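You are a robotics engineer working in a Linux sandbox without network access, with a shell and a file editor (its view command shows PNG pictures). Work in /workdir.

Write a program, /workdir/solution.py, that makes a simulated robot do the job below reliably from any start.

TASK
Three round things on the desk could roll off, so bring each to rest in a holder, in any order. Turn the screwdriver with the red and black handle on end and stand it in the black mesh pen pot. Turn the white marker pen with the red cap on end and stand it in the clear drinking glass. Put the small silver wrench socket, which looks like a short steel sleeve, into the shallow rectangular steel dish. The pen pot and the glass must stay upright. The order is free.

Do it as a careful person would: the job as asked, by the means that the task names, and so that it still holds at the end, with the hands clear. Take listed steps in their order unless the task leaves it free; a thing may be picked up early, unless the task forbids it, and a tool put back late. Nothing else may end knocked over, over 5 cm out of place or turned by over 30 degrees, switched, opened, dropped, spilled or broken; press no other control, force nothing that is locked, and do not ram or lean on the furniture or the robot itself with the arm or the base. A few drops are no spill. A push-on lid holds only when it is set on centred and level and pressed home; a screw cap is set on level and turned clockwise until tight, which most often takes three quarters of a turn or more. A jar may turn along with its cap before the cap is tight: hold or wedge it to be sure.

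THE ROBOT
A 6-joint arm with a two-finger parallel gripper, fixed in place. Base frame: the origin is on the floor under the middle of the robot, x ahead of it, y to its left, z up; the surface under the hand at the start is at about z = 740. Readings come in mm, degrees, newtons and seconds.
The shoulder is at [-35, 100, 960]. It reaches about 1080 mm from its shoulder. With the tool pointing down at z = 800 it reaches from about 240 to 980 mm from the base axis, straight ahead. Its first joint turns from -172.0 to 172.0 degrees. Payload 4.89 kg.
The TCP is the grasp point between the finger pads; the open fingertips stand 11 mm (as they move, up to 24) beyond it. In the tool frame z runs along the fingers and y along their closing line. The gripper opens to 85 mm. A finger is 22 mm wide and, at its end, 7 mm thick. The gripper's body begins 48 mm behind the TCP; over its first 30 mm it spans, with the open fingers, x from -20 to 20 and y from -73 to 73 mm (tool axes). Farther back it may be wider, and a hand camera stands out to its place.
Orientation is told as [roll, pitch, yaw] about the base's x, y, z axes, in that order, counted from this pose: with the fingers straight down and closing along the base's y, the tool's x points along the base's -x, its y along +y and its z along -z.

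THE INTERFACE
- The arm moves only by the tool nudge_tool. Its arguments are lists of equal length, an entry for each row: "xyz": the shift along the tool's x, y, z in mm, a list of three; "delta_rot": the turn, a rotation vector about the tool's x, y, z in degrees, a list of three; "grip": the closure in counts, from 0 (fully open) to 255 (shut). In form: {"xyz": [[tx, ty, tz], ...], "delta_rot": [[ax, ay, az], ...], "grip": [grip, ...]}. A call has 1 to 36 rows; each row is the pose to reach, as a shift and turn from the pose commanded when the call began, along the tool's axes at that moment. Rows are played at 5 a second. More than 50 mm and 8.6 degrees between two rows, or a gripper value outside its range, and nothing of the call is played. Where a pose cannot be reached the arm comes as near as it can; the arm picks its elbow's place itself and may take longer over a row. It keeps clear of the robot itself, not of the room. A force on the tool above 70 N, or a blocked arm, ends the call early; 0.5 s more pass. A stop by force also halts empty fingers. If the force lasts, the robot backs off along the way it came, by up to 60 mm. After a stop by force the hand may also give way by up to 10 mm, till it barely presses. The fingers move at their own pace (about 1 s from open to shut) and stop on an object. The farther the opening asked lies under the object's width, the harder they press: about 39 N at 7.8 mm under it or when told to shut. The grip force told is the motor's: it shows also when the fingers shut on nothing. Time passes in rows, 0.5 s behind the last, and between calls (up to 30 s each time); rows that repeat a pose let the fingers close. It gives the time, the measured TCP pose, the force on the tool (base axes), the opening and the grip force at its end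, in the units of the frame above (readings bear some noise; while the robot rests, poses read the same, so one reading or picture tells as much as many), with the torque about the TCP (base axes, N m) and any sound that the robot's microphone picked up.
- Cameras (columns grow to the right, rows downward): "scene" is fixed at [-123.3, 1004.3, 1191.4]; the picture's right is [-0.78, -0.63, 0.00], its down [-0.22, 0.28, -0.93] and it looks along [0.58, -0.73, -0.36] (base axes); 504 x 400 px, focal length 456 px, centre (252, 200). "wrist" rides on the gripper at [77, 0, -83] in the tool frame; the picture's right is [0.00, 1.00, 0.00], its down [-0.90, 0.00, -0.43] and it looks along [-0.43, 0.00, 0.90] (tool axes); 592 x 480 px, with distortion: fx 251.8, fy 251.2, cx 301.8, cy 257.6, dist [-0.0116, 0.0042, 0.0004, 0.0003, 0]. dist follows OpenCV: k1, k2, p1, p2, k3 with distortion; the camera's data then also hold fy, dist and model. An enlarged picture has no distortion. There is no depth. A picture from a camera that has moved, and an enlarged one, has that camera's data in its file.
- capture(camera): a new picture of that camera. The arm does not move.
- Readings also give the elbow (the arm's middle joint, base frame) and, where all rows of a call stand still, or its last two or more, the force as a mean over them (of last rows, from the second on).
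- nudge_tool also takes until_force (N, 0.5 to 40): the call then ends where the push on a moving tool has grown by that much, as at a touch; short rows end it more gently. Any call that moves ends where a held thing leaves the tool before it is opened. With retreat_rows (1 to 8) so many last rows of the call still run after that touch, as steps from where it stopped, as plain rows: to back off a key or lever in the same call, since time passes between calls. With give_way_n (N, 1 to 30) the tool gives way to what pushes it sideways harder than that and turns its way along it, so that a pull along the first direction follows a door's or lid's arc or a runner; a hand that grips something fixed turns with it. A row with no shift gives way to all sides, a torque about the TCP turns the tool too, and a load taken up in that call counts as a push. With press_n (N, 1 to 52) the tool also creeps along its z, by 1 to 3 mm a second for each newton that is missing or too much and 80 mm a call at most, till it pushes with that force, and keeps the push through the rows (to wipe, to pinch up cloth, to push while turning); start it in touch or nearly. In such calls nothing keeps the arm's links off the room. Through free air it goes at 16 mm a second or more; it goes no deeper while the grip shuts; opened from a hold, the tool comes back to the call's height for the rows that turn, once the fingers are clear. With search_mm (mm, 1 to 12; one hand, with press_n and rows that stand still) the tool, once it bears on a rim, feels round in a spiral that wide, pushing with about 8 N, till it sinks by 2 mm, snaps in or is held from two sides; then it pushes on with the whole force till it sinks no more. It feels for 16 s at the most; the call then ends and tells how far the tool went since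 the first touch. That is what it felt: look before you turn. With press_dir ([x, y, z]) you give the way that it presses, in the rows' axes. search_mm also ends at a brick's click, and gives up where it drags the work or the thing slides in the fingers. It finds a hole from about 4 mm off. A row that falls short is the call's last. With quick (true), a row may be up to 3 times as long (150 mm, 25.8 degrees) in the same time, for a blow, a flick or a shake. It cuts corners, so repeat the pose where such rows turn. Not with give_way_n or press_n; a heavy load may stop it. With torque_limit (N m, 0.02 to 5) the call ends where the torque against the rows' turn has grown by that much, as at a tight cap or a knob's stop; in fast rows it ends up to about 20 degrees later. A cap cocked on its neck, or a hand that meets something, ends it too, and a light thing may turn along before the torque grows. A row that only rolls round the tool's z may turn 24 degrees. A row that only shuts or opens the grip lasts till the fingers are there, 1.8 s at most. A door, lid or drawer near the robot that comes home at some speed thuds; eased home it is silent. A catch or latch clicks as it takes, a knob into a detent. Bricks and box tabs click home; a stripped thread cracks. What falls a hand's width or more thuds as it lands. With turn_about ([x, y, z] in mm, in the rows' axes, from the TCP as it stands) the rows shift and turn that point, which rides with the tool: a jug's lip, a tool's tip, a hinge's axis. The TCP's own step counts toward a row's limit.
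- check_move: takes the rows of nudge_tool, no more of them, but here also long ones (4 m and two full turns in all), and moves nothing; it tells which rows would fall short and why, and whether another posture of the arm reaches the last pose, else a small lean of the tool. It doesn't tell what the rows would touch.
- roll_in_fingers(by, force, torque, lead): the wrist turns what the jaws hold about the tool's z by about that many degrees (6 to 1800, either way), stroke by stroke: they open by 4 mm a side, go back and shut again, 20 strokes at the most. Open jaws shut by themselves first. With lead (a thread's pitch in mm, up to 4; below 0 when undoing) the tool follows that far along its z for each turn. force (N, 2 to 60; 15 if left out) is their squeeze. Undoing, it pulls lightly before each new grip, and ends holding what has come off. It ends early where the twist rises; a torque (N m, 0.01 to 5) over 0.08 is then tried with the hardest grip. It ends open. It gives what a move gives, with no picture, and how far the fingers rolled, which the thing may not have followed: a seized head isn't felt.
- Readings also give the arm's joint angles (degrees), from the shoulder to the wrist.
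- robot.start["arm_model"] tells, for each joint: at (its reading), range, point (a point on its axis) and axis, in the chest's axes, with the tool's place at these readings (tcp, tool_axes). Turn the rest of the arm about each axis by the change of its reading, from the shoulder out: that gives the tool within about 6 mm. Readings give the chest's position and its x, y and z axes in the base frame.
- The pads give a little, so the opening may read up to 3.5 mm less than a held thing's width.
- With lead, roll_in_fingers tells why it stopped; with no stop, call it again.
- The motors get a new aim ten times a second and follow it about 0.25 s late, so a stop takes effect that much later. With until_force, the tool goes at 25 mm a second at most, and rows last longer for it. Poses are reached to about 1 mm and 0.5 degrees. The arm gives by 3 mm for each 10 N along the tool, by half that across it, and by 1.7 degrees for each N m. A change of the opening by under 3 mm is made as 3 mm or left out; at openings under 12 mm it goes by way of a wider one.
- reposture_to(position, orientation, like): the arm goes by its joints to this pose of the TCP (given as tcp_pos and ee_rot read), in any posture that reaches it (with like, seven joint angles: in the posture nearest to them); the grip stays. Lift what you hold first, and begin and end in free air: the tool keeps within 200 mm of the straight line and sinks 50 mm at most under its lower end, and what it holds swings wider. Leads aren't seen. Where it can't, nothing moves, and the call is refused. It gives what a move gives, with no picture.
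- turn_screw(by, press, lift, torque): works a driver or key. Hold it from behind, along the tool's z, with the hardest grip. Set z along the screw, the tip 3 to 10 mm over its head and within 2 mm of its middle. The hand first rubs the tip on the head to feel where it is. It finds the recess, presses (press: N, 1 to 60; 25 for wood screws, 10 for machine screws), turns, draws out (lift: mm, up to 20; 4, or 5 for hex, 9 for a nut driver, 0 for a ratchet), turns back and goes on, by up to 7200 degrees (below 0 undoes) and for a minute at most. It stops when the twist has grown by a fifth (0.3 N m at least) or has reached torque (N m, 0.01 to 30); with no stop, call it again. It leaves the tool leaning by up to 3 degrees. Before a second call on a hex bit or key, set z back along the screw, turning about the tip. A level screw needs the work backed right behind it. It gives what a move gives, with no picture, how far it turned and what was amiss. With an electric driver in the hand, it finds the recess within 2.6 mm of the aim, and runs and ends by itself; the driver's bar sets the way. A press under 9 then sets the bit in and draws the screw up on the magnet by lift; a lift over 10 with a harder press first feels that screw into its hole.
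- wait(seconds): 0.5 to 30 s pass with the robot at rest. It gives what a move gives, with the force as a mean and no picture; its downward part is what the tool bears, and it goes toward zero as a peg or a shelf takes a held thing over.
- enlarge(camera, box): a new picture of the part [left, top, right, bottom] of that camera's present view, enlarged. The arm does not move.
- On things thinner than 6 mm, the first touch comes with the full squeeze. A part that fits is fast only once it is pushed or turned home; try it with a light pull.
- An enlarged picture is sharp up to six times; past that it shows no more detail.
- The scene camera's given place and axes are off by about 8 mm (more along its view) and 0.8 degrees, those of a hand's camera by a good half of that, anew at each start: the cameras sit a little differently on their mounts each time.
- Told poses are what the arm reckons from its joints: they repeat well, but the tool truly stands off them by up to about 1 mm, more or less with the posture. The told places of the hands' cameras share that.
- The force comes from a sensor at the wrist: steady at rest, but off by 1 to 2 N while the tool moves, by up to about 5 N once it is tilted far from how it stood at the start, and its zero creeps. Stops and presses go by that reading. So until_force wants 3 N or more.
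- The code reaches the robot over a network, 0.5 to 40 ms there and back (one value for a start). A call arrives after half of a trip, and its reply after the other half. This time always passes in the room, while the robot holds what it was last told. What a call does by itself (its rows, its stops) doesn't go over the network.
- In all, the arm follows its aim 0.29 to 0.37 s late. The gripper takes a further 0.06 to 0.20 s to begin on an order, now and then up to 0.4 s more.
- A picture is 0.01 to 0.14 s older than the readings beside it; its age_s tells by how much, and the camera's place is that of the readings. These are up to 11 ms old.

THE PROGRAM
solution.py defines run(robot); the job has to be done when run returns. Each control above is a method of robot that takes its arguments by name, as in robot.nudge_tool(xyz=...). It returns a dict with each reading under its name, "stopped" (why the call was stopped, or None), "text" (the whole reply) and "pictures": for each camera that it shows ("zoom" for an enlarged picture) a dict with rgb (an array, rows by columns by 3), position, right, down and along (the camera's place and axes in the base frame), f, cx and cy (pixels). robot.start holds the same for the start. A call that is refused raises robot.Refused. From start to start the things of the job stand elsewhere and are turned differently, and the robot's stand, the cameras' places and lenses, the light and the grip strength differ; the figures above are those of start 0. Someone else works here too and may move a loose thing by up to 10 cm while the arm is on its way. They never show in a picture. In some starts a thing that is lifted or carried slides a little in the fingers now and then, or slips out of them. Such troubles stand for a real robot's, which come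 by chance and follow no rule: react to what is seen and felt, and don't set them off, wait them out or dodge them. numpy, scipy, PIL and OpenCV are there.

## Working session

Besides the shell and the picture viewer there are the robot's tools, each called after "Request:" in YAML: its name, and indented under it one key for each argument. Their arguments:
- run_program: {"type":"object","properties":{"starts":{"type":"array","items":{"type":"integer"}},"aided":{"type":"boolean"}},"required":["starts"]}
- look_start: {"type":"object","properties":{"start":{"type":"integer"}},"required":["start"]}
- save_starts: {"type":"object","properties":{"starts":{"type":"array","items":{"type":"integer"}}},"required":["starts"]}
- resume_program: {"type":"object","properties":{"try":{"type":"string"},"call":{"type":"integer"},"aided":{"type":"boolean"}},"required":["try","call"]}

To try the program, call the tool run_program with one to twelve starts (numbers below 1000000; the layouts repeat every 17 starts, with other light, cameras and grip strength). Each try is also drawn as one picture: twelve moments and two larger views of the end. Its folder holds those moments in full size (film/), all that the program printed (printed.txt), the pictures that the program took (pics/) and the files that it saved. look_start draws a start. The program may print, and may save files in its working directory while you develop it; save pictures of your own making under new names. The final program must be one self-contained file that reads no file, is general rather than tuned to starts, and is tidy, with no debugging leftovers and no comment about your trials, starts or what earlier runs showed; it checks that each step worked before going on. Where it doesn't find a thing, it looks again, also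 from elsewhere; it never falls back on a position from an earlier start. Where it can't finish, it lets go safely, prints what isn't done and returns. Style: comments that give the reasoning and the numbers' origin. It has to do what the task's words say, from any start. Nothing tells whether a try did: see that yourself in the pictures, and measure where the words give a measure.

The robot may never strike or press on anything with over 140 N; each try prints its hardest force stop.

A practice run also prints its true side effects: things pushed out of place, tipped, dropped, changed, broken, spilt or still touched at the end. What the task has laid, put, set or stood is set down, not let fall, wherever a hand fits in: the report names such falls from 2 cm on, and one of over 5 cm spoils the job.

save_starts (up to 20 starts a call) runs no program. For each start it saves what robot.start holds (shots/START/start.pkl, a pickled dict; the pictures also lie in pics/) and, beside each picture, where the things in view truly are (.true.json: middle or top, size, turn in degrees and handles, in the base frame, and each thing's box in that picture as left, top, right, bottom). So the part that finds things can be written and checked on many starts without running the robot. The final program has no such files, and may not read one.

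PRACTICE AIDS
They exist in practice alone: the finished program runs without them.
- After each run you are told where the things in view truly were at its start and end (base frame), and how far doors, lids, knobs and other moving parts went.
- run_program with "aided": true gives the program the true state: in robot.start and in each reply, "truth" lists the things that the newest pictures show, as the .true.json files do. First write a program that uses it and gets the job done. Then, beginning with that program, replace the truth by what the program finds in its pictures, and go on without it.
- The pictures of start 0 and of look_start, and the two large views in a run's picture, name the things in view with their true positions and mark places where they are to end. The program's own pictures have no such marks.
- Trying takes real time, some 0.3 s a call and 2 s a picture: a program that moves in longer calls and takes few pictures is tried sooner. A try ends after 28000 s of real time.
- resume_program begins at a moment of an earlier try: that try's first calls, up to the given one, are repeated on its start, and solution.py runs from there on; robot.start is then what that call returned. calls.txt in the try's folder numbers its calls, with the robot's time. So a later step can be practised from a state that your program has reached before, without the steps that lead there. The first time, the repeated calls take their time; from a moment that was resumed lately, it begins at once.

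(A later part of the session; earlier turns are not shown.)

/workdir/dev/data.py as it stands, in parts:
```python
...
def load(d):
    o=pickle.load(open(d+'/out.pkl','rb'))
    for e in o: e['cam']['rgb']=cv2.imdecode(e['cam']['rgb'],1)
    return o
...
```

View /workdir/dev/out.png

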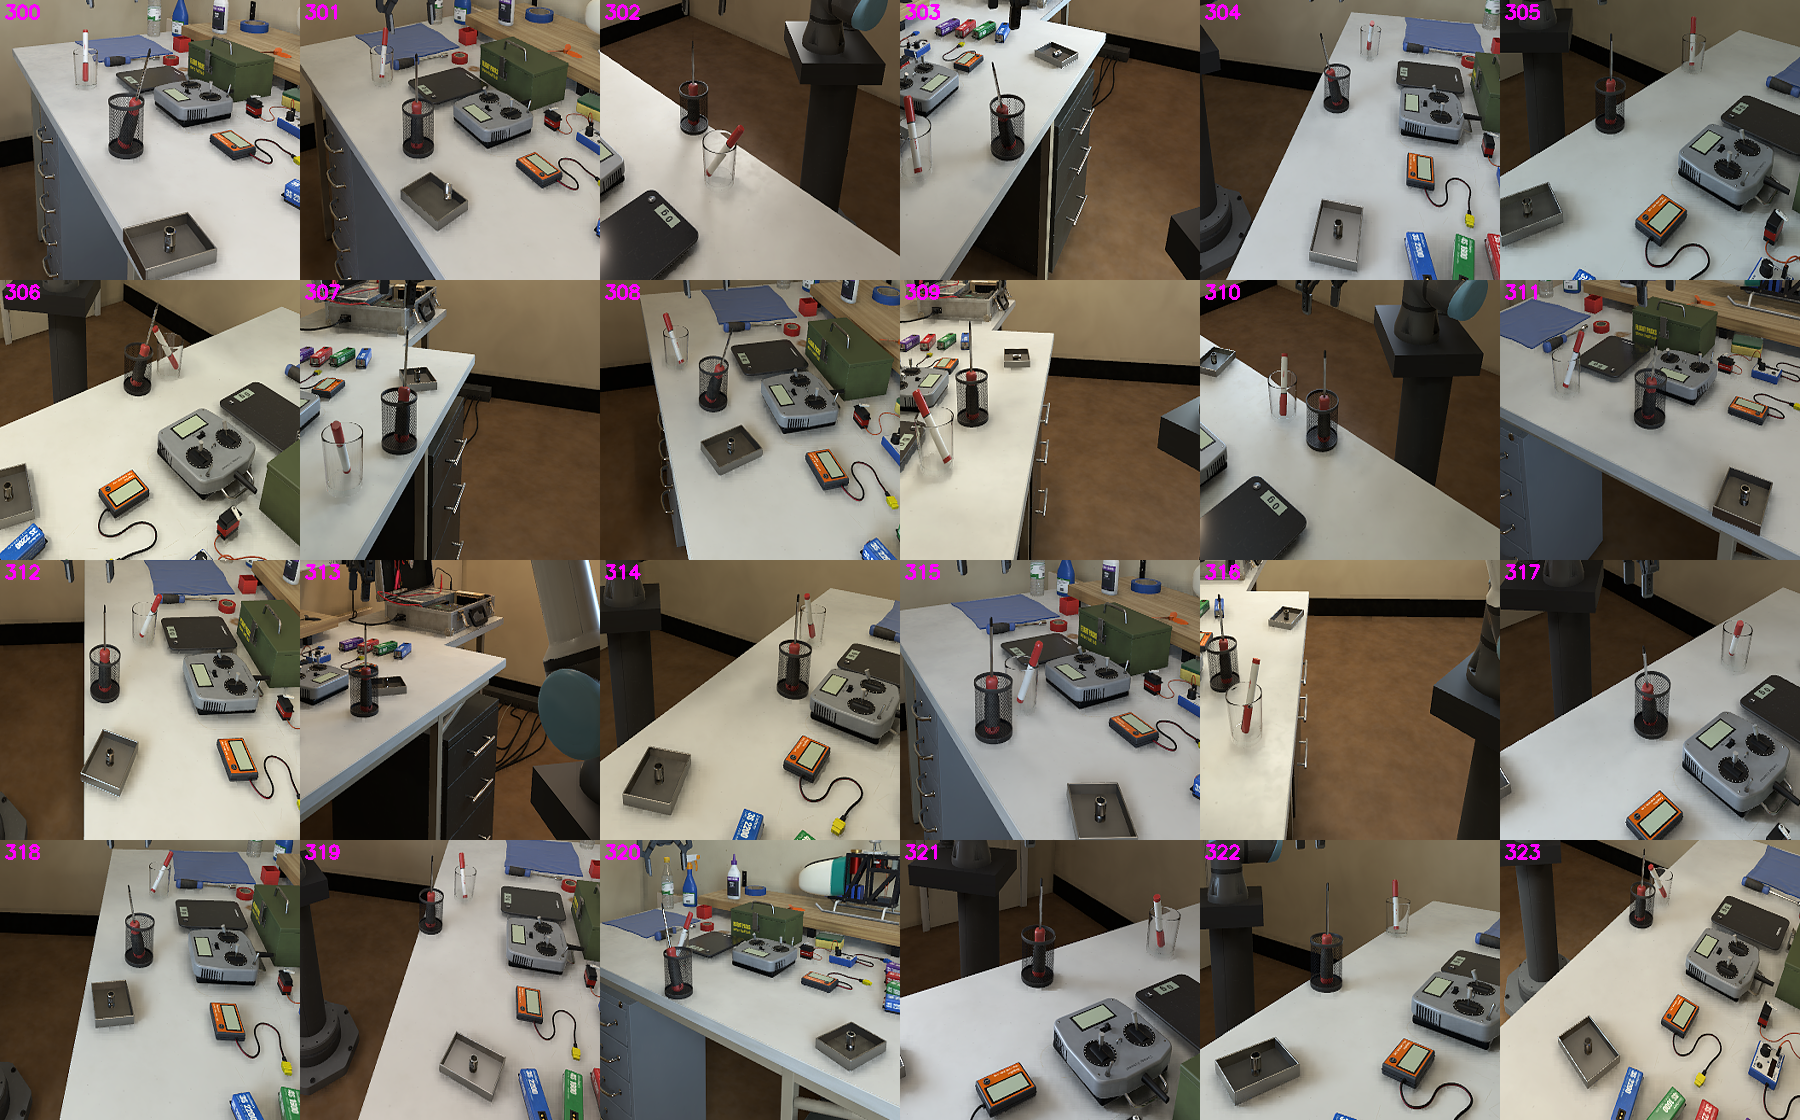

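Request:
run_program:
  starts: [324,325,326,327,328,329,330,331,332,333,334,335]

```text
start 324: the program ran to its end; ended at 292 s after 166 calls; force stops 0; side effects: none; picture: runs/029_start324/film.png
truly, at the start (base frame, mm): cross screwdriver middle [902.0, 250.0, 755.0], turned -49.0 degrees; pen pot middle [569.0, 333.0, 789.0], turned 21.0 degrees; marker pen middle [419.0, 628.0, 749.0], turned 64.0 degrees; tumbler middle [482.0, 491.0, 786.0], turned 48.0 degrees; socket middle [651.0, 488.0, 754.0], turned -116.0 degrees; steel parts dish middle [857.0, 143.0, 750.0], turned -12.0 degrees
truly, at the end (base frame, mm): cross screwdriver middle [555.0, 350.0, 845.0], turned 124.0 degrees; pen pot middle [569.0, 333.0, 789.0], turned 21.0 degrees; marker pen middle [474.0, 498.0, 812.0], turned 148.0 degrees; tumbler middle [482.0, 491.0, 786.0], turned 48.0 degrees; socket middle [857.0, 142.0, 757.0], turned -105.0 degrees; steel parts dish middle [857.0, 143.0, 750.0], turned -12.0 degrees; transmitter power switch middle [769.0, 564.0, 790.0], slid to 0.0 (shut 0.0, open 10.0); kitchen scale tare button middle [597.0, 646.0, 759.0], slid to -0.0 (shut 0.0, open 2.0); throttle stick middle [757.0, 612.0, 806.0], turned to -26.0 degrees (shut -26.0, open 26.0); elevator stick middle [834.0, 555.0, 810.0], turned to 0.0 degrees (shut 0.0, open 26.0); radio transmitter middle [802.0, 589.0, 768.0], turned -45.0 degrees; rudder gimbal middle [767.0, 622.0, 777.0], turned to 0.0 degrees (shut 0.0, open 26.0); aileron gimbal middle [834.0, 555.0, 777.0], turned to 0.0 degrees (shut 0.0, open 26.0)
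truly, parts that move: transmitter power switch slides from 0 (shut) to 10 (open) mm: 0 at the start, 0 to 0 on the way, 0 at the end; elevator stick turns from 0 (shut) to 26 (open) degrees: 0 at the start, 0 to 0 on the way, 0 at the end; throttle stick turns from -26 (shut) to 26 (open) degrees: -26 at the start, -26 to -26 on the way, -26 at the end; aileron gimbal turns from 0 (shut) to 26 (open) degrees: 0 at the start, 0 to 0 on the way, 0 at the end; rudder gimbal turns from 0 (shut) to 26 (open) degrees: 0 at the start, 0 to 0 on the way, 0 at the end; checker step key slides from 0 (shut) to 2 (open) mm: -0 at the start, -0 to -0 on the way, -0 at the end; kitchen scale tare button slides from 0 (shut) to 2 (open) mm: -0 at the start, -0 to -0 on the way, -0 at the end; motor hold switch turns from -18 (shut) to 18 (open) degrees: 18 at the start, 18 to 18 on the way, 18 at the end

start 325: the program ran to its end; ended at 283 s after 164 calls; force stops 0; side effects: none; picture: runs/029_start325/film.png
truly, at the start (base frame, mm): cross screwdriver middle [785.0, 247.0, 755.0], turned -69.0 degrees; pen pot middle [499.0, 472.0, 789.0], turned 99.0 degrees; marker pen middle [132.0, 764.0, 749.0], turned -136.0 degrees; tumbler middle [303.0, 566.0, 786.0], turned -38.0 degrees; socket middle [561.0, 406.0, 754.0], turned -10.0 degrees; steel parts dish middle [629.0, 339.0, 750.0], turned -119.0 degrees
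truly, at the end (base frame, mm): cross screwdriver middle [473.0, 562.0, 845.0], turned -99.0 degrees; pen pot middle [477.0, 568.0, 789.0], turned 100.0 degrees; marker pen middle [294.0, 573.0, 812.0], turned 163.0 degrees; tumbler middle [303.0, 566.0, 786.0], turned -38.0 degrees; socket middle [641.0, 328.0, 757.0], turned -40.0 degrees; steel parts dish middle [640.0, 330.0, 750.0], turned -120.0 degrees; kitchen scale tare button middle [526.0, 646.0, 759.0], slid to -0.0 (shut 0.0, open 2.0); throttle stick middle [687.0, 612.0, 806.0], turned to -26.0 degrees (shut -26.0, open 26.0); kitchen scale middle [548.0, 746.0, 749.0], turned -45.0 degrees; transmitter power switch middle [698.0, 564.0, 790.0], slid to 0.0 (shut 0.0, open 10.0); rudder gimbal middle [697.0, 622.0, 777.0], turned to 0.0 degrees (shut 0.0, open 26.0); radio transmitter middle [731.0, 589.0, 768.0], turned -45.0 degrees; elevator stick middle [763.0, 555.0, 810.0], turned to 0.0 degrees (shut 0.0, open 26.0); steel box latch middle [717.0, 760.0, 817.0], turned to -0.0 degrees (shut 0.0, open 110.0); aileron gimbal middle [763.0, 555.0, 777.0], turned to 0.0 degrees (shut 0.0, open 26.0); nut driver middle [412.0, 910.0, 755.0], turned 45.0 degrees
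truly, parts that move: aileron gimbal turns from 0 (shut) to 26 (open) degrees: 0 at the start, 0 to 0 on the way, 0 at the end; rudder gimbal turns from 0 (shut) to 26 (open) degrees: 0 at the start, 0 to 0 on the way, 0 at the end; checker step key slides from 0 (shut) to 2 (open) mm: -0 at the start, -0 to -0 on the way, -0 at the end; steel box latch turns from 0 (shut) to 110 (open) degrees: -0 at the start, -0 to -0 on the way, -0 at the end; transmitter power switch slides from 0 (shut) to 10 (open) mm: 0 at the start, 0 to 0 on the way, 0 at the end; throttle stick turns from -26 (shut) to 26 (open) degrees: -26 at the start, -26 to -26 on the way, -26 at the end; kitchen scale tare button slides from 0 (shut) to 2 (open) mm: -0 at the start, -0 to -0 on the way, -0 at the end; elevator stick turns from 0 (shut) to 26 (open) degrees: 0 at the start, 0 to 0 on the way, 0 at the end

start 326: the program ran to its end; ended at 290 s after 160 calls; force stops 0; side effects: none; picture: runs/029_start326/film.png
truly, at the start (base frame, mm): cross screwdriver middle [557.0, 283.0, 755.0], turned -136.0 degrees; pen pot middle [514.0, 419.0, 789.0], turned -56.0 degrees; marker pen middle [252.0, 645.0, 749.0], turned 104.0 degrees; tumbler middle [394.0, 578.0, 786.0], turned -10.0 degrees; socket middle [387.0, 328.0, 754.0], turned 40.0 degrees; steel parts dish middle [761.0, 95.0, 750.0], turned 145.0 degrees; kitchen scale tare button middle [526.0, 576.0, 759.0], slid to -0.0 (shut 0.0, open 2.0)
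truly, at the end (base frame, mm): cross screwdriver middle [510.0, 427.0, 845.0], turned 95.0 degrees; pen pot middle [514.0, 419.0, 789.0], turned -56.0 degrees; marker pen middle [415.0, 582.0, 817.0], turned 17.0 degrees; tumbler middle [394.0, 578.0, 786.0], turned -10.0 degrees; socket middle [762.0, 94.0, 757.0], turned 10.0 degrees; steel parts dish middle [761.0, 95.0, 750.0], turned 145.0 degrees; transmitter power switch middle [698.0, 493.0, 790.0], slid to 0.0 (shut 0.0, open 10.0); throttle stick middle [687.0, 541.0, 806.0], turned to -26.0 degrees (shut -26.0, open 26.0); kitchen scale tare button middle [526.0, 576.0, 759.0], slid to -0.0 (shut 0.0, open 2.0); elevator stick middle [763.0, 484.0, 810.0], turned to 0.0 degrees (shut 0.0, open 26.0); radio transmitter middle [731.0, 519.0, 768.0], turned -45.0 degrees; rudder gimbal middle [697.0, 551.0, 777.0], turned to 0.0 degrees (shut 0.0, open 26.0); aileron gimbal middle [763.0, 484.0, 777.0], turned to 0.0 degrees (shut 0.0, open 26.0); motor hold switch middle [809.0, 504.0, 804.0], turned to 18.0 degrees (shut -18.0, open 18.0); kitchen scale middle [548.0, 675.0, 749.0], turned -45.0 degrees; steel box latch middle [717.0, 689.0, 817.0], turned to -0.0 degrees (shut 0.0, open 110.0)
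truly, parts that move: kitchen scale tare button slides from 0 (shut) to 2 (open) mm: -0 at the start, -0 to -0 on the way, -0 at the end; elevator stick turns from 0 (shut) to 26 (open) degrees: 0 at the start, 0 to 0 on the way, 0 at the end; aileron gimbal turns from 0 (shut) to 26 (open) degrees: 0 at the start, 0 to 0 on the way, 0 at the end; throttle stick turns from -26 (shut) to 26 (open) degrees: -26 at the start, -26 to -26 on the way, -26 at the end; rudder gimbal turns from 0 (shut) to 26 (open) degrees: 0 at the start, 0 to 0 on the way, 0 at the end; transmitter power switch slides from 0 (shut) to 10 (open) mm: 0 at the start, 0 to 0 on the way, 0 at the end; checker step key slides from 0 (shut) to 2 (open) mm: -0 at the start, -0 to -0 on the way, -0 at the end; motor hold switch turns from -18 (shut) to 18 (open) degrees: 18 at the start, 18 to 18 on the way, 18 at the end

start 327: the program ran to its end; ended at 291 s after 159 calls; force stops 0; side effects: none; picture: runs/029_start327/film.png
truly, at the start (base frame, mm): cross screwdriver middle [877.0, 143.0, 755.0], turned 154.0 degrees; pen pot middle [409.0, 387.0, 789.0], turned -142.0 degrees; marker pen middle [309.0, 581.0, 749.0], turned 152.0 degrees; tumbler middle [511.0, 293.0, 786.0], turned 106.0 degrees; socket middle [635.0, 320.0, 754.0], turned -132.0 degrees; steel parts dish middle [749.0, 46.0, 750.0], turned 67.0 degrees
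truly, at the end (base frame, mm): cross screwdriver middle [404.0, 395.0, 845.0], turned 101.0 degrees; pen pot middle [409.0, 387.0, 789.0], turned -142.0 degrees; marker pen middle [508.0, 281.0, 812.0], turned 85.0 degrees; tumbler middle [511.0, 293.0, 786.0], turned 106.0 degrees; socket middle [748.0, 46.0, 757.0], turned -150.0 degrees; steel parts dish middle [749.0, 46.0, 750.0], turned 67.0 degrees; kitchen scale tare button middle [561.0, 540.0, 759.0], slid to -0.0 (shut 0.0, open 2.0); throttle stick middle [722.0, 505.0, 806.0], turned to -26.0 degrees (shut -26.0, open 26.0); transmitter power switch middle [733.0, 457.0, 790.0], slid to 0.0 (shut 0.0, open 10.0); kitchen scale middle [583.0, 640.0, 749.0], turned -45.0 degrees; rudder gimbal middle [732.0, 515.0, 777.0], turned to 0.0 degrees (shut 0.0, open 26.0); radio transmitter middle [766.0, 483.0, 768.0], turned -45.0 degrees
truly, parts that move: checker step key slides from 0 (shut) to 2 (open) mm: -0 at the start, -0 to -0 on the way, -0 at the end; steel box latch turns from 0 (shut) to 110 (open) degrees: -0 at the start, -0 to -0 on the way, -0 at the end; transmitter power switch slides from 0 (shut) to 10 (open) mm: 0 at the start, 0 to 0 on the way, 0 at the end; elevator stick turns from 0 (shut) to 26 (open) degrees: 0 at the start, 0 to 0 on the way, 0 at the end; throttle stick turns from -26 (shut) to 26 (open) degrees: -26 at the start, -26 to -26 on the way, -26 at the end; aileron gimbal turns from 0 (shut) to 26 (open) degrees: 0 at the start, 0 to 0 on the way, 0 at the end; rudder gimbal turns from 0 (shut) to 26 (open) degrees: 0 at the start, 0 to 0 on the way, 0 at the end; motor hold switch turns from -18 (shut) to 18 (open) degrees: 18 at the start, 18 to 18 on the way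, 18 at the end

start 328: the program ran to its end; ended at 424 s after 237 calls; force stops 0; side effects: none; picture: runs/029_start328/film.png
truly, at the start (base frame, mm): cross screwdriver middle [619.0, 236.0, 755.0], turned -137.0 degrees; pen pot middle [582.0, 364.0, 789.0], turned 96.0 degrees; marker pen middle [277.0, 612.0, 749.0], turned 105.0 degrees; tumbler middle [385.0, 529.0, 786.0], turned -169.0 degrees; socket middle [513.0, 457.0, 754.0], turned -26.0 degrees; steel parts dish middle [695.0, 73.0, 750.0], turned 49.0 degrees
truly, at the end (base frame, mm): cross screwdriver middle [605.0, 375.0, 842.0], turned 20.0 degrees; pen pot middle [582.0, 364.0, 789.0], turned 96.0 degrees; marker pen middle [405.0, 532.0, 817.0], turned 10.0 degrees; tumbler middle [385.0, 529.0, 786.0], turned -169.0 degrees; socket middle [695.0, 72.0, 757.0], turned -40.0 degrees; steel parts dish middle [695.0, 73.0, 750.0], turned 49.0 degrees; transmitter power switch middle [698.0, 493.0, 790.0], slid to 0.0 (shut 0.0, open 10.0); elevator stick middle [763.0, 484.0, 810.0], turned to 0.0 degrees (shut 0.0, open 26.0); throttle stick middle [687.0, 541.0, 806.0], turned to -26.0 degrees (shut -26.0, open 26.0); radio transmitter middle [731.0, 519.0, 768.0], turned -45.0 degrees; aileron gimbal middle [763.0, 484.0, 777.0], turned to 0.0 degrees (shut 0.0, open 26.0); rudder gimbal middle [697.0, 551.0, 777.0], turned to 0.0 degrees (shut 0.0, open 26.0); motor hold switch middle [809.0, 504.0, 804.0], turned to 18.0 degrees (shut -18.0, open 18.0); kitchen scale tare button middle [526.0, 576.0, 759.0], slid to -0.0 (shut 0.0, open 2.0); checker step key middle [849.0, 300.0, 759.0], slid to -0.0 (shut 0.0, open 2.0); cell checker middle [841.0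, 332.0, 749.0], turned -45.0 degrees
truly, parts that move: elevator stick turns from 0 (shut) to 26 (open) degrees: 0 at the start, 0 to 0 on the way, 0 at the end; aileron gimbal turns from 0 (shut) to 26 (open) degrees: 0 at the start, 0 to 0 on the way, 0 at the end; throttle stick turns from -26 (shut) to 26 (open) degrees: -26 at the start, -26 to -26 on the way, -26 at the end; rudder gimbal turns from 0 (shut) to 26 (open) degrees: 0 at the start, 0 to 0 on the way, 0 at the end; kitchen scale tare button slides from 0 (shut) to 2 (open) mm: -0 at the start, -0 to -0 on the way, -0 at the end; transmitter power switch slides from 0 (shut) to 10 (open) mm: 0 at the start, 0 to 0 on the way, 0 at the end; checker step key slides from 0 (shut) to 2 (open) mm: -0 at the start, -0 to -0 on the way, -0 at the end; motor hold switch turns from -18 (shut) to 18 (open) degrees: 18 at the start, 18 to 18 on the way, 18 at the end

start 329: the program ran to its end; ended at 316 s after 180 calls; force stops 0; side effects: none; picture: runs/029_start329/film.png
truly, at the start (base frame, mm): cross screwdriver middle [753.0, 258.0, 755.0], turned -75.0 degrees; pen pot middle [482.0, 291.0, 789.0], turned -46.0 degrees; marker pen middle [203.0, 667.0, 749.0], turned -32.0 degrees; tumbler middle [426.0, 540.0, 786.0], turned 20.0 degrees; socket middle [693.0, 35.0, 754.0], turned -55.0 degrees; steel parts dish middle [635.0, 141.0, 750.0], turned 109.0 degrees
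truly, at the end (base frame, mm): cross screwdriver middle [478.0, 298.0, 845.0], turned 95.0 degrees; pen pot middle [482.0, 291.0, 789.0], turned -46.0 degrees; marker pen middle [444.0, 545.0, 816.0], turned 14.0 degrees; tumbler middle [426.0, 540.0, 786.0], turned 20.0 degrees; socket middle [636.0, 141.0, 757.0], turned 10.0 degrees; steel parts dish middle [633.0, 141.0, 750.0], turned 108.0 degrees; transmitter power switch middle [698.0, 493.0, 790.0], slid to 0.0 (shut 0.0, open 10.0); throttle stick middle [687.0, 541.0, 806.0], turned to -26.0 degrees (shut -26.0, open 26.0); elevator stick middle [763.0, 484.0, 810.0], turned to 0.0 degrees (shut 0.0, open 26.0); radio transmitter middle [731.0, 519.0, 768.0], turned -45.0 degrees; aileron gimbal middle [763.0, 484.0, 777.0], turned to 0.0 degrees (shut 0.0, open 26.0); rudder gimbal middle [697.0, 551.0, 777.0], turned to 0.0 degrees (shut 0.0, open 26.0)
truly, parts that move: elevator stick turns from 0 (shut) to 26 (open) degrees: 0 at the start, 0 to 0 on the way, 0 at the end; aileron gimbal turns from 0 (shut) to 26 (open) degrees: 0 at the start, 0 to 0 on the way, 0 at the end; rudder gimbal turns from 0 (shut) to 26 (open) degrees: 0 at the start, 0 to 0 on the way, 0 at the end; transmitter power switch slides from 0 (shut) to 10 (open) mm: 0 at the start, 0 to 0 on the way, 0 at the end; checker step key slides from 0 (shut) to 2 (open) mm: -0 at the start, -0 to -0 on the way, -0 at the end; motor hold switch turns from -18 (shut) to 18 (open) degrees: 18 at the start, 18 to 18 on the way, 18 at the end; servo horn turns from -70 (shut) to 70 (open) degrees: 22 at the start, 22 to 22 on the way, 22 at the end; steel box latch turns from 0 (shut) to 110 (open) degrees: -0 at the start, -0 to -0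 on the way, -0 at the end

start 330: the program ran to its end; ended at 322 s after 187 calls; force stops 0; side effects: none; picture: runs/029_start330/film.png
truly, at the start (base frame, mm): cross screwdriver middle [886.0, 178.0, 755.0], turned 46.0 degrees; pen pot middle [619.0, 427.0, 789.0], turned 57.0 degrees; marker pen middle [399.0, 549.0, 749.0], turned 127.0 degrees; tumbler middle [528.0, 579.0, 786.0], turned 0.0 degrees; socket middle [575.0, 503.0, 754.0], turned 146.0 degrees; steel parts dish middle [761.0, 347.0, 750.0], turned 93.0 degrees
truly, at the end (base frame, mm): cross screwdriver middle [613.0, 423.0, 845.0], turned -120.0 degrees; pen pot middle [619.0, 427.0, 789.0], turned 57.0 degrees; marker pen middle [539.0, 585.0, 812.0], turned 20.0 degrees; tumbler middle [528.0, 579.0, 786.0], turned 0.0 degrees; socket middle [761.0, 348.0, 757.0], turned -178.0 degrees; steel parts dish middle [761.0, 347.0, 750.0], turned 93.0 degrees; transmitter power switch middle [768.0, 564.0, 790.0], slid to 0.0 (shut 0.0, open 10.0); throttle stick middle [757.0, 612.0, 806.0], turned to -26.0 degrees (shut -26.0, open 26.0); kitchen scale tare button middle [597.0, 647.0, 759.0], slid to -0.0 (shut 0.0, open 2.0); elevator stick middle [833.0, 555.0, 810.0], turned to 0.0 degrees (shut 0.0, open 26.0); radio transmitter middle [801.0, 590.0, 768.0], turned -45.0 degrees; rudder gimbal middle [767.0, 622.0, 777.0], turned to 0.0 degrees (shut 0.0, open 26.0); aileron gimbal middle [833.0, 555.0, 777.0], turned to 0.0 degrees (shut 0.0, open 26.0); motor hold switch middle [880.0, 575.0, 804.0], turned to 18.0 degrees (shut -18.0, open 18.0); kitchen scale middle [618.0, 746.0, 749.0], turned -45.0 degrees; cell checker middle [912.0,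 403.0, 749.0], turned -45.0 degrees
truly, parts that move: elevator stick turns from 0 (shut) to 26 (open) degrees: 0 at the start, 0 to 0 on the way, 0 at the end; aileron gimbal turns from 0 (shut) to 26 (open) degrees: 0 at the start, 0 to 0 on the way, 0 at the end; rudder gimbal turns from 0 (shut) to 26 (open) degrees: 0 at the start, 0 to 0 on the way, 0 at the end; checker step key slides from 0 (shut) to 2 (open) mm: -0 at the start, -0 to -0 on the way, -0 at the end; kitchen scale tare button slides from 0 (shut) to 2 (open) mm: -0 at the start, -0 to -0 on the way, -0 at the end; transmitter power switch slides from 0 (shut) to 10 (open) mm: 0 at the start, 0 to 0 on the way, 0 at the end; throttle stick turns from -26 (shut) to 26 (open) degrees: -26 at the start, -26 to -26 on the way, -26 at the end; motor hold switch turns from -18 (shut) to 18 (open) degrees: 18 at the start, 18 to 18 on the way, 18 at the end

start 331: the program ran to its end; ended at 372 s after 208 calls; force stops 0; side effects: none; picture: runs/029_start331/film.png
truly, at the start (base frame, mm): cross screwdriver middle [656.0, 279.0, 755.0], turned 162.0 degrees; pen pot middle [599.0, 460.0, 789.0], turned -40.0 degrees; marker pen middle [232.0, 789.0, 749.0], turned 88.0 degrees; tumbler middle [351.0, 611.0, 786.0], turned 130.0 degrees; socket middle [440.0, 472.0, 754.0], turned -163.0 degrees; steel parts dish middle [846.0, 110.0, 750.0], turned 157.0 degrees; transmitter power switch middle [698.0, 564.0, 790.0], slid to 0.0 (shut 0.0, open 10.0)
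truly, at the end (base frame, mm): cross screwdriver middle [602.0, 456.0, 845.0], turned -35.0 degrees; pen pot middle [599.0, 460.0, 789.0], turned -40.0 degrees; marker pen middle [360.0, 604.0, 811.0], turned 132.0 degrees; tumbler middle [351.0, 611.0, 786.0], turned 130.0 degrees; socket middle [845.0, 109.0, 757.0], turned -180.0 degrees; steel parts dish middle [846.0, 110.0, 750.0], turned 157.0 degrees; transmitter power switch middle [698.0, 564.0, 790.0], slid to 0.0 (shut 0.0, open 10.0); throttle stick middle [687.0, 612.0, 806.0], turned to -26.0 degrees (shut -26.0, open 26.0); elevator stick middle [763.0, 555.0, 810.0], turned to 0.0 degrees (shut 0.0, open 26.0); radio transmitter middle [731.0, 589.0, 768.0], turned -45.0 degrees; rudder gimbal middle [697.0, 622.0, 777.0], turned to 0.0 degrees (shut 0.0, open 26.0); kitchen scale tare button middle [526.0, 646.0, 759.0], slid to -0.0 (shut 0.0, open 2.0); aileron gimbal middle [763.0, 555.0, 777.0], turned to 0.0 degrees (shut 0.0, open 26.0); motor hold switch middle [809.0, 574.0, 804.0], turned to 18.0 degrees (shut -18.0, open 18.0); steel box latch middle [717.0, 760.0, 817.0], turned to -0.0 degrees (shut 0.0, open 110.0); kitchen scale middle [548.0, 746.0, 749.0], turned -45.0 degrees
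truly, parts that move: transmitter power switch slides from 0 (shut) to 10 (open) mm: 0 at the start, 0 to 0 on the way, 0 at the end; aileron gimbal turns from 0 (shut) to 26 (open) degrees: 0 at the start, 0 to 0 on the way, 0 at the end; rudder gimbal turns from 0 (shut) to 26 (open) degrees: 0 at the start, 0 to 0 on the way, 0 at the end; checker step key slides from 0 (shut) to 2 (open) mm: -0 at the start, -0 to -0 on the way, -0 at the end; steel box latch turns from 0 (shut) to 110 (open) degrees: -0 at the start, -0 to -0 on the way, -0 at the end; throttle stick turns from -26 (shut) to 26 (open) degrees: -26 at the start, -26 to -26 on the way, -26 at the end; kitchen scale tare button slides from 0 (shut) to 2 (open) mm: -0 at the start, -0 to -0 on the way, -0 at the end; elevator stick turns from 0 (shut) to 26 (open) degrees: 0 at the start, 0 to 0 on the way, 0 at the end

start 332: the program ran to its end; ended at 301 s after 173 calls; force stops 0; side effects: none; picture: runs/029_start332/film.png
truly, at the start (base frame, mm): cross screwdriver middle [817.0, 200.0, 755.0], turned -48.0 degrees; pen pot middle [556.0, 238.0, 789.0], turned 46.0 degrees; marker pen middle [263.0, 658.0, 749.0], turned -30.0 degrees; tumbler middle [582.0, 354.0, 786.0], turned -141.0 degrees; socket middle [460.0, 285.0, 754.0], turned 146.0 degrees; steel parts dish middle [808.0, 66.0, 750.0], turned 110.0 degrees
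truly, at the end (base frame, mm): cross screwdriver middle [557.0, 231.0, 845.0], turned -49.0 degrees; pen pot middle [556.0, 238.0, 789.0], turned 46.0 degrees; marker pen middle [592.0, 350.0, 812.0], turned -14.0 degrees; tumbler middle [582.0, 354.0, 786.0], turned -141.0 degrees; socket middle [809.0, 65.0, 757.0], turned 156.0 degrees; steel parts dish middle [808.0, 66.0, 750.0], turned 110.0 degrees; elevator stick middle [763.0, 484.0, 810.0], turned to 0.0 degrees (shut 0.0, open 26.0); throttle stick middle [687.0, 541.0, 806.0], turned to -26.0 degrees (shut -26.0, open 26.0); radio transmitter middle [731.0, 519.0, 768.0], turned -45.0 degrees; aileron gimbal middle [763.0, 484.0, 777.0], turned to 0.0 degrees (shut 0.0, open 26.0); kitchen scale tare button middle [526.0, 576.0, 759.0], slid to -0.0 (shut 0.0, open 2.0); checker step key middle [849.0, 300.0, 759.0], slid to -0.0 (shut 0.0, open 2.0); rudder gimbal middle [697.0, 551.0, 777.0], turned to 0.0 degrees (shut 0.0, open 26.0); cell checker middle [841.0, 332.0, 749.0], turned -45.0 degrees; motor hold switch middle [809.0, 504.0, 804.0], turned to 18.0 degrees (shut -18.0, open 18.0)
truly, parts that move: elevator stick turns from 0 (shut) to 26 (open) degrees: 0 at the start, 0 to 0 on the way, 0 at the end; aileron gimbal turns from 0 (shut) to 26 (open) degrees: 0 at the start, 0 to 0 on the way, 0 at the end; throttle stick turns from -26 (shut) to 26 (open) degrees: -26 at the start, -26 to -26 on the way, -26 at the end; rudder gimbal turns from 0 (shut) to 26 (open) degrees: 0 at the start, 0 to 0 on the way, 0 at the end; transmitter power switch slides from 0 (shut) to 10 (open) mm: 0 at the start, 0 to 0 on the way, 0 at the end; checker step key slides from 0 (shut) to 2 (open) mm: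 -0 at the start, -0 to -0 on the way, -0 at the end; motor hold switch turns from -18 (shut) to 18 (open) degrees: 18 at the start, 18 to 18 on the way, 18 at the end; steel box latch turns from 0 (shut) to 110 (open) degrees: -0 at the start, -0 to -0 on the way, -0 at the end

start 333: the program ran to its end; ended at 286 s after 163 calls; force stops 0; side effects: none; picture: runs/029_start333/film.png
truly, at the start (base frame, mm): cross screwdriver middle [742.0, 233.0, 755.0], turned 33.0 degrees; pen pot middle [612.0, 447.0, 789.0], turned -156.0 degrees; marker pen middle [236.0, 583.0, 749.0], turned 91.0 degrees; tumbler middle [408.0, 511.0, 786.0], turned -127.0 degrees; socket middle [662.0, 266.0, 754.0], turned -24.0 degrees; steel parts dish middle [776.0, 89.0, 750.0], turned -64.0 degrees
truly, at the end (base frame, mm): cross screwdriver middle [607.0, 440.0, 845.0], turned -119.0 degrees; pen pot middle [612.0, 447.0, 789.0], turned -156.0 degrees; marker pen middle [411.0, 500.0, 812.0], turned 107.0 degrees; tumbler middle [408.0, 511.0, 786.0], turned -127.0 degrees; socket middle [777.0, 89.0, 757.0], turned -61.0 degrees; steel parts dish middle [776.0, 89.0, 750.0], turned -64.0 degrees; transmitter power switch middle [698.0, 564.0, 790.0], slid to 0.0 (shut 0.0, open 10.0); throttle stick middle [686.0, 612.0, 806.0], turned to -26.0 degrees (shut -26.0, open 26.0); elevator stick middle [763.0, 555.0, 810.0], turned to 0.0 degrees (shut 0.0, open 26.0); radio transmitter middle [731.0, 590.0, 768.0], turned -45.0 degrees; rudder gimbal middle [696.0, 622.0, 777.0], turned to 0.0 degrees (shut 0.0, open 26.0); aileron gimbal middle [763.0, 555.0, 777.0], turned to 0.0 degrees (shut 0.0, open 26.0); kitchen scale tare button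 middle [526.0, 647.0, 759.0], slid to -0.0 (shut 0.0, open 2.0); motor hold switch middle [809.0, 575.0, 804.0], turned to 18.0 degrees (shut -18.0, open 18.0); cell checker middle [841.0, 403.0, 749.0], turned -45.0 degrees; checker step key middle [848.0, 371.0, 759.0], slid to -0.0 (shut 0.0, open 2.0)
truly, parts that move: elevator stick turns from 0 (shut) to 26 (open) degrees: 0 at the start, 0 to 0 on the way, 0 at the end; aileron gimbal turns from 0 (shut) to 26 (open) degrees: 0 at the start, 0 to 0 on the way, 0 at the end; throttle stick turns from -26 (shut) to 26 (open) degrees: -26 at the start, -26 to -26 on the way, -26 at the end; rudder gimbal turns from 0 (shut) to 26 (open) degrees: 0 at the start, 0 to 0 on the way, 0 at the end; checker step key slides from 0 (shut) to 2 (open) mm: -0 at the start, -0 to -0 on the way, -0 at the end; steel box latch turns from 0 (shut) to 110 (open) degrees: -0 at the start, -0 to -0 on the way, -0 at the end; transmitter power switch slides from 0 (shut) to 10 (open) mm: 0 at the start, 0 to 0 on the way, 0 at the end; kitchen scale tare button slides from 0 (shut) to 2 (open) mm: -0 at the start, -0 to -0 on the way, -0 at the end

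start 334: the program ran to its end; ended at 326 s after 181 calls; force stops 0; side effects: none; picture: runs/029_start334/film.png
truly, at the start (base frame, mm): cross screwdriver middle [841.0, 267.0, 755.0], turned -61.0 degrees; pen pot middle [687.0, 235.0, 789.0], turned -160.0 degrees; marker pen middle [237.0, 655.0, 749.0], turned -15.0 degrees; tumbler middle [421.0, 563.0, 786.0], turned 65.0 degrees; socket middle [720.0, 123.0, 754.0], turned -13.0 degrees; steel parts dish middle [858.0, -27.0, 750.0], turned 42.0 degrees
truly, at the end (base frame, mm): cross screwdriver middle [678.0, 240.0, 845.0], turned 153.0 degrees; pen pot middle [687.0, 235.0, 789.0], turned -160.0 degrees; marker pen middle [444.0, 565.0, 818.0], turned 10.0 degrees; tumbler middle [421.0, 563.0, 786.0], turned 65.0 degrees; socket middle [859.0, -27.0, 757.0], turned 1.0 degrees; steel parts dish middle [858.0, -27.0, 750.0], turned 42.0 degrees; checker step key middle [919.0, 300.0, 759.0], slid to -0.0 (shut 0.0, open 2.0); cell checker middle [912.0, 332.0, 749.0], turned -45.0 degrees; elevator stick middle [834.0, 484.0, 810.0], turned to 0.0 degrees (shut 0.0, open 26.0); aileron gimbal middle [834.0, 484.0, 777.0], turned to 0.0 degrees (shut 0.0, open 26.0); radio transmitter middle [802.0, 519.0, 768.0], turned -45.0 degrees; throttle stick middle [757.0, 541.0, 806.0], turned to -26.0 degrees (shut -26.0, open 26.0); rudder gimbal middle [767.0, 551.0, 777.0], turned to 0.0 degrees (shut 0.0, open 26.0); checker lead middle [989.0, 353.0, 743.0]
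truly, parts that move: elevator stick turns from 0 (shut) to 26 (open) degrees: 0 at the start, 0 to 0 on the way, 0 at the end; throttle stick turns from -26 (shut) to 26 (open) degrees: -26 at the start, -26 to -26 on the way, -26 at the end; aileron gimbal turns from 0 (shut) to 26 (open) degrees: 0 at the start, 0 to 0 on the way, 0 at the end; rudder gimbal turns from 0 (shut) to 26 (open) degrees: 0 at the start, 0 to 0 on the way, 0 at the end; transmitter power switch slides from 0 (shut) to 10 (open) mm: 0 at the start, 0 to 0 on the way, 0 at the end; checker step key slides from 0 (shut) to 2 (open) mm: -0 at the start, -0 to -0 on the way, -0 at the end; motor hold switch turns from -18 (shut) to 18 (open) degrees: 18 at the start, 18 to 18 on the way, 18 at the end; steel box latch turns from 0 (shut) to 110 (open) degrees: -0 at the start, -0 to -0 on the way, -0 at the end

start 335: the program ran to its end; ended at 282 s after 157 calls; force stops 0; side effects: none; picture: runs/029_start335/film.png
truly, at the start (base frame, mm): cross screwdriver middle [892.0, 135.0, 755.0], turned -133.0 degrees; pen pot middle [577.0, 383.0, 789.0], turned 168.0 degrees; marker pen middle [349.0, 469.0, 749.0], turned 140.0 degrees; tumbler middle [359.0, 704.0, 786.0], turned -10.0 degrees; socket middle [809.0, 264.0, 754.0], turned 42.0 degrees; steel parts dish middle [662.0, 206.0, 750.0], turned 146.0 degrees
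truly, at the end (base frame, mm): cross screwdriver middle [571.0, 389.0, 845.0], turned 108.0 degrees; pen pot middle [577.0, 383.0, 789.0], turned 168.0 degrees; marker pen middle [358.0, 724.0, 817.0], turned 87.0 degrees; tumbler middle [359.0, 704.0, 786.0], turned -10.0 degrees; socket middle [661.0, 206.0, 757.0], turned 44.0 degrees; steel parts dish middle [662.0, 206.0, 750.0], turned 147.0 degrees; transmitter power switch middle [733.0, 528.0, 790.0], slid to 0.0 (shut 0.0, open 10.0); throttle stick middle [722.0, 576.0, 806.0], turned to -26.0 degrees (shut -26.0, open 26.0); elevator stick middle [798.0, 520.0, 810.0], turned to 0.0 degrees (shut 0.0, open 26.0); radio transmitter middle [766.0, 554.0, 768.0], turned -45.0 degrees; aileron gimbal middle [798.0, 520.0, 777.0], turned to 0.0 degrees (shut 0.0, open 26.0); rudder gimbal middle [732.0, 586.0, 777.0], turned to 0.0 degrees (shut 0.0, open 26.0); motor hold switch middle [844.0, 539.0, 804.0], turned to 18.0 degrees (shut -18.0, open 18.0); checker step key middle [884.0, 335.0, 759.0], slid to -0.0 (shut 0.0, open 2.0); cell checker middle [877.0, 368.0, 749.0], turned -45.0 degrees
truly, parts that move: elevator stick turns from 0 (shut) to 26 (open) degrees: 0 at the start, 0 to 0 on the way, 0 at the end; aileron gimbal turns from 0 (shut) to 26 (open) degrees: 0 at the start, 0 to 0 on the way, 0 at the end; throttle stick turns from -26 (shut) to 26 (open) degrees: -26 at the start, -26 to -26 on the way, -26 at the end; rudder gimbal turns from 0 (shut) to 26 (open) degrees: 0 at the start, 0 to 0 on the way, 0 at the end; checker step key slides from 0 (shut) to 2 (open) mm: -0 at the start, -0 to -0 on the way, -0 at the end; motor hold switch turns from -18 (shut) to 18 (open) degrees: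 18 at the start, 18 to 18 on the way, 18 at the end; steel box latch turns from 0 (shut) to 110 (open) degrees: -0 at the start, -0 to -0 on the way, -0 at the end; kitchen scale tare button slides from 0 (shut) to 2 (open) mm: -0 at the start, -0 to -0 on the way, -0 at the end
```

```bash
cd /workdir; cat runs/029_start*/printed.txt | wc -c; python - <<'EOF'
import glob,cv2,numpy as np
for d in sorted(glob.glob('runs/029_start*')):
    c=[l.split() for l in open(d+'/calls.txt')]; s=''.join({'nudge_tool':'n','capture':'c','enlarge':'e','wait':'W'}.get(x[-1],'?') for x in c)
    ws=[(i+1,s[max(0,i-4):i]+'W'+s[i+1:i+7]) for i,ch in enumerate(s) if ch=='W']
    if ws: print(d[-3:],ws)
    if d.endswith('325'): print(s)
EOF
ls runs/029_start325/pics | grep png | sed -n 1,48p | tr '\n' ' '
```

```text
0
325 [(44, 'nnceWncence')]
ncncncncncncncncncncncencencencenceennnnnceWncencencennnnnncencencencencencenncennnnncencencennnnnncencencencencencencennnnnncencencennnnnnncencencencencencencennce
328 [(123, 'nnnnWnnnnce')]
329 [(80, 'nnnnWnnnnce')]
330 [(84, 'nnncWncence'), (124, 'nnnnWnnnnce')]
331 [(102, 'nnnnWnnnnce'), (128, 'nnncWncence')]
333 [(83, 'nnncWncence')]
334 [(142, 'nnncWncence')]
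000_scene.png 000_wrist.png 003_wrist.png 005_wrist.png 007_wrist.png 010_wrist.png 012_wrist.png 015_wrist.png 017_wrist.png 020_wrist.png 022_wrist.png 025_wrist.png 028_wrist.png 029_zoom.png 032_wrist.png 033_zoom.png 035_wrist.png 036_zoom.png 039_wrist.png 040_zoom.png 042_wrist.png 043_zoom.png 044_zoom.png 052_wrist.png 053_zoom.png 056_wrist.png 057_zoom.png 060_wrist.png 061_zoom.png 063_wrist.png 064_zoom.png 073_wrist.png 074_zoom.png 076_wrist.png 077_zoom.png 080_wrist.png 081_zoom.png 083_wrist.png 084_zoom.png 087_wrist.png 088_zoom.png 090_wrist.png 091_zoom.png 095_wrist.png 096_zoom.png 103_wrist.png 104_zoom.png 107_wrist.png 
```

View /workdir/runs/029_start325/film.png

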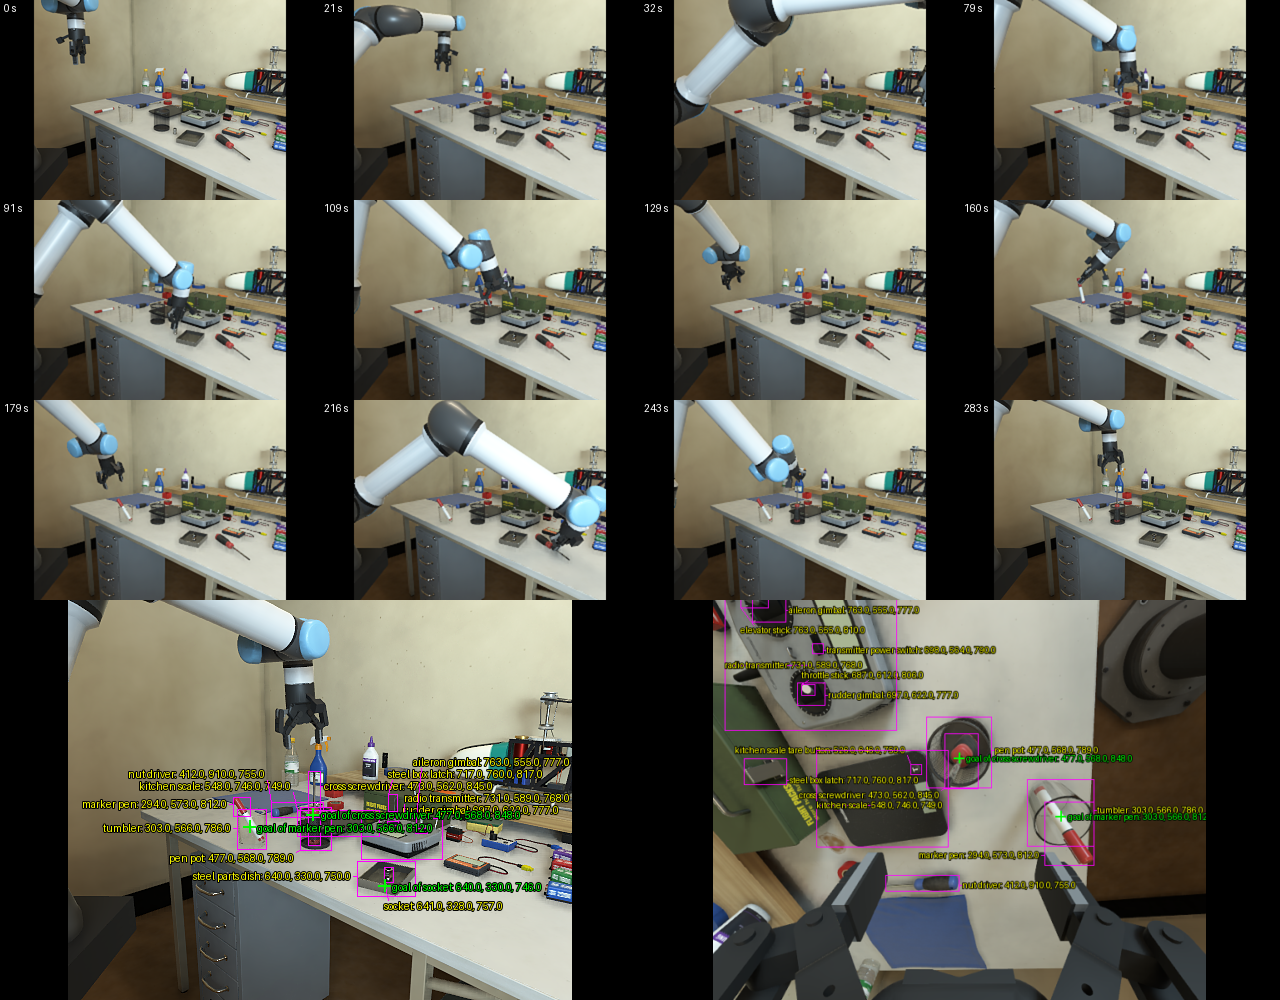

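```bash
cd /workdir && sed -n 32,50p runs/029_start325/calls.txt | tr '\n' ';'; python - <<'EOF'
import cv2,glob,numpy as np,json
d='runs/029_start325/'
fs=[d+'pics/'+f for f in ('039_wrist.png','042_wrist.png','052_wrist.png')]
for f in fs:
    j=json.load(open(f.replace('.png','.json'))); print({k:(np.round(v,2).tolist() if not isinstance(v,str) else v) for k,v in j.items() if k in('position','along','right')})
top=np.hstack([cv2.resize(cv2.imread(f),(493,400)) for f in fs])
ff=sorted(glob.glob(d+'film/*.png'))[2:5]
bot=np.hstack([cv2.resize(cv2.imread(f)[130:330,190:437],(493,400),interpolation=cv2.INTER_CUBIC) for f in ff])
cv2.imwrite('dev/out.png',np.vstack([top,bot]))
EOF
```

```text
32 79.0 s enlarge;33 82.9 s nudge_tool;34 82.9 s capture;35 83.0 s enlarge;36 83.2 s enlarge;37 85.8 s nudge_tool;38 88.4 s nudge_tool;39 89.8 s nudge_tool;40 91.3 s nudge_tool;41 92.9 s nudge_tool;42 92.9 s capture;43 92.9 s enlarge;44 94.8 s wait;45 95.7 s nudge_tool;46 95.7 s capture;47 95.7 s enlarge;48 96.6 s nudge_tool;49 96.6 s capture;50 96.9 s enlarge;{'position': [550.8, 352.2, 1016.6], 'right': [-0.96, -0.28, -0.1], 'along': [-0.05, 0.47, -0.88]}
{'position': [630.1, 352.4, 878.5], 'right': [-0.63, -0.78, -0.01], 'along': [-0.45, 0.37, -0.81]}
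{'position': [689.3, 289.1, 885.6], 'right': [-0.64, -0.77, 0.0], 'along': [-0.45, 0.37, -0.81]}
```

View /workdir/dev/out.png

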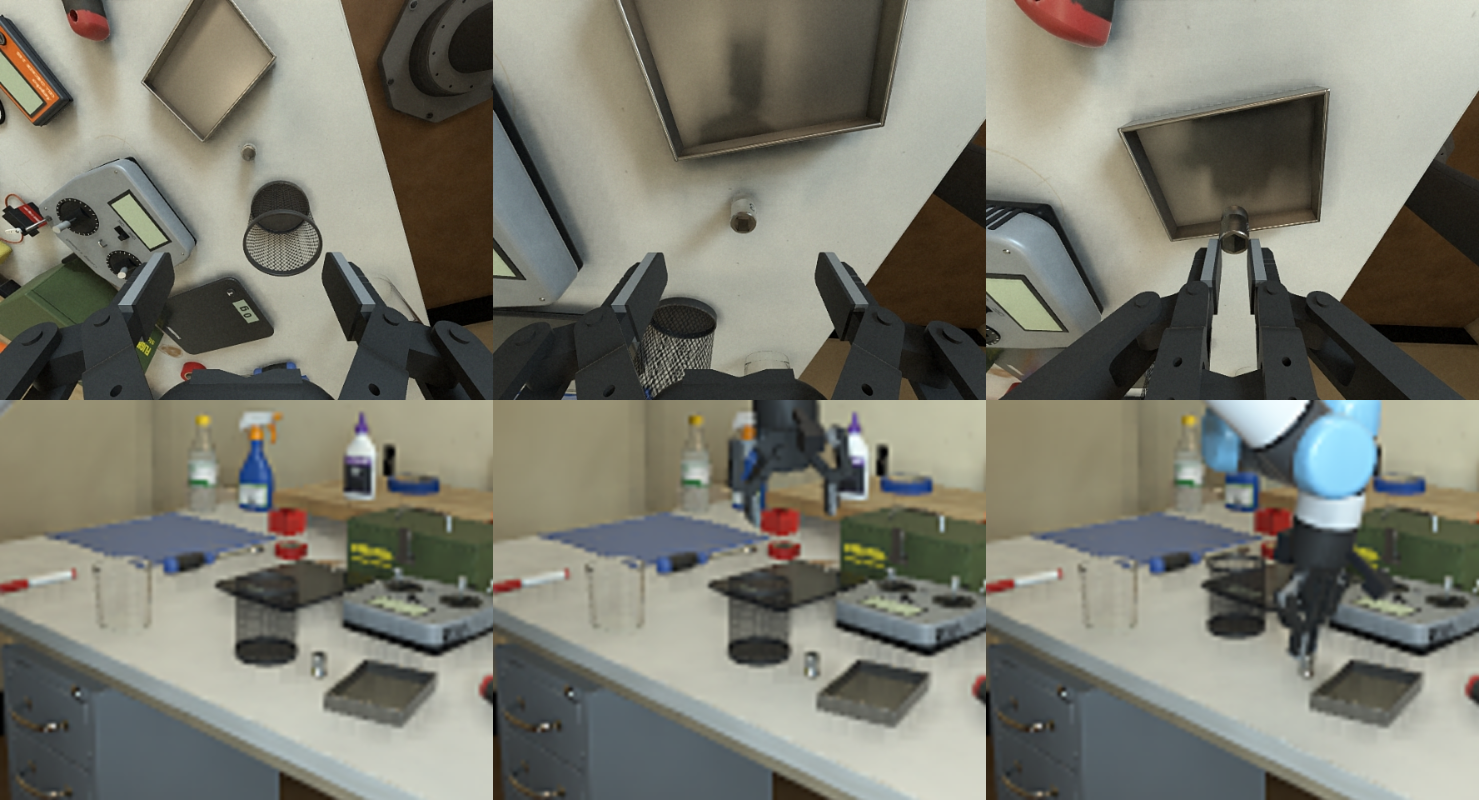

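```bash
cd /workdir && python - <<'EOF'
import cv2,glob,numpy as np,json
ims=[]
for d in ('runs/029_start325/','runs/027_start308/'):
    for f in sorted(glob.glob(d+'pics/*_wrist.json')):
        j=json.load(open(f)); n=int(f.split('/')[-1][:3]); p=np.round(j['position'])
        if 38<n<66 and p[2]<900 and p[1]<330:
            print(d,n,p,np.round(j['along'],2)); im=cv2.imread(f.replace('.json','.png'))[200:380,230:380]
            im=cv2.resize(im,(250,300),interpolation=cv2.INTER_CUBIC); cv2.putText(im,f'{d[-4:-1]} {n}',(4,18),0,.6,(255,0,255),2); ims.append(im)
cv2.imwrite('dev/out.png',np.hstack(ims))
EOF
```

```text
runs/029_start325/ 52 [689. 289. 886.] [-0.45  0.37 -0.81]
runs/029_start325/ 56 [699. 280. 887.] [-0.44  0.37 -0.82]
runs/029_start325/ 60 [706. 274. 884.] [-0.44  0.37 -0.82]
runs/029_start325/ 63 [707. 274. 874.] [-0.45  0.37 -0.81]
runs/027_start308/ 52 [691. 284. 886.] [-0.45  0.37 -0.81]
runs/027_start308/ 55 [700. 278. 884.] [-0.45  0.37 -0.81]
runs/027_start308/ 58 [698. 278. 874.] [-0.44  0.38 -0.82]
```

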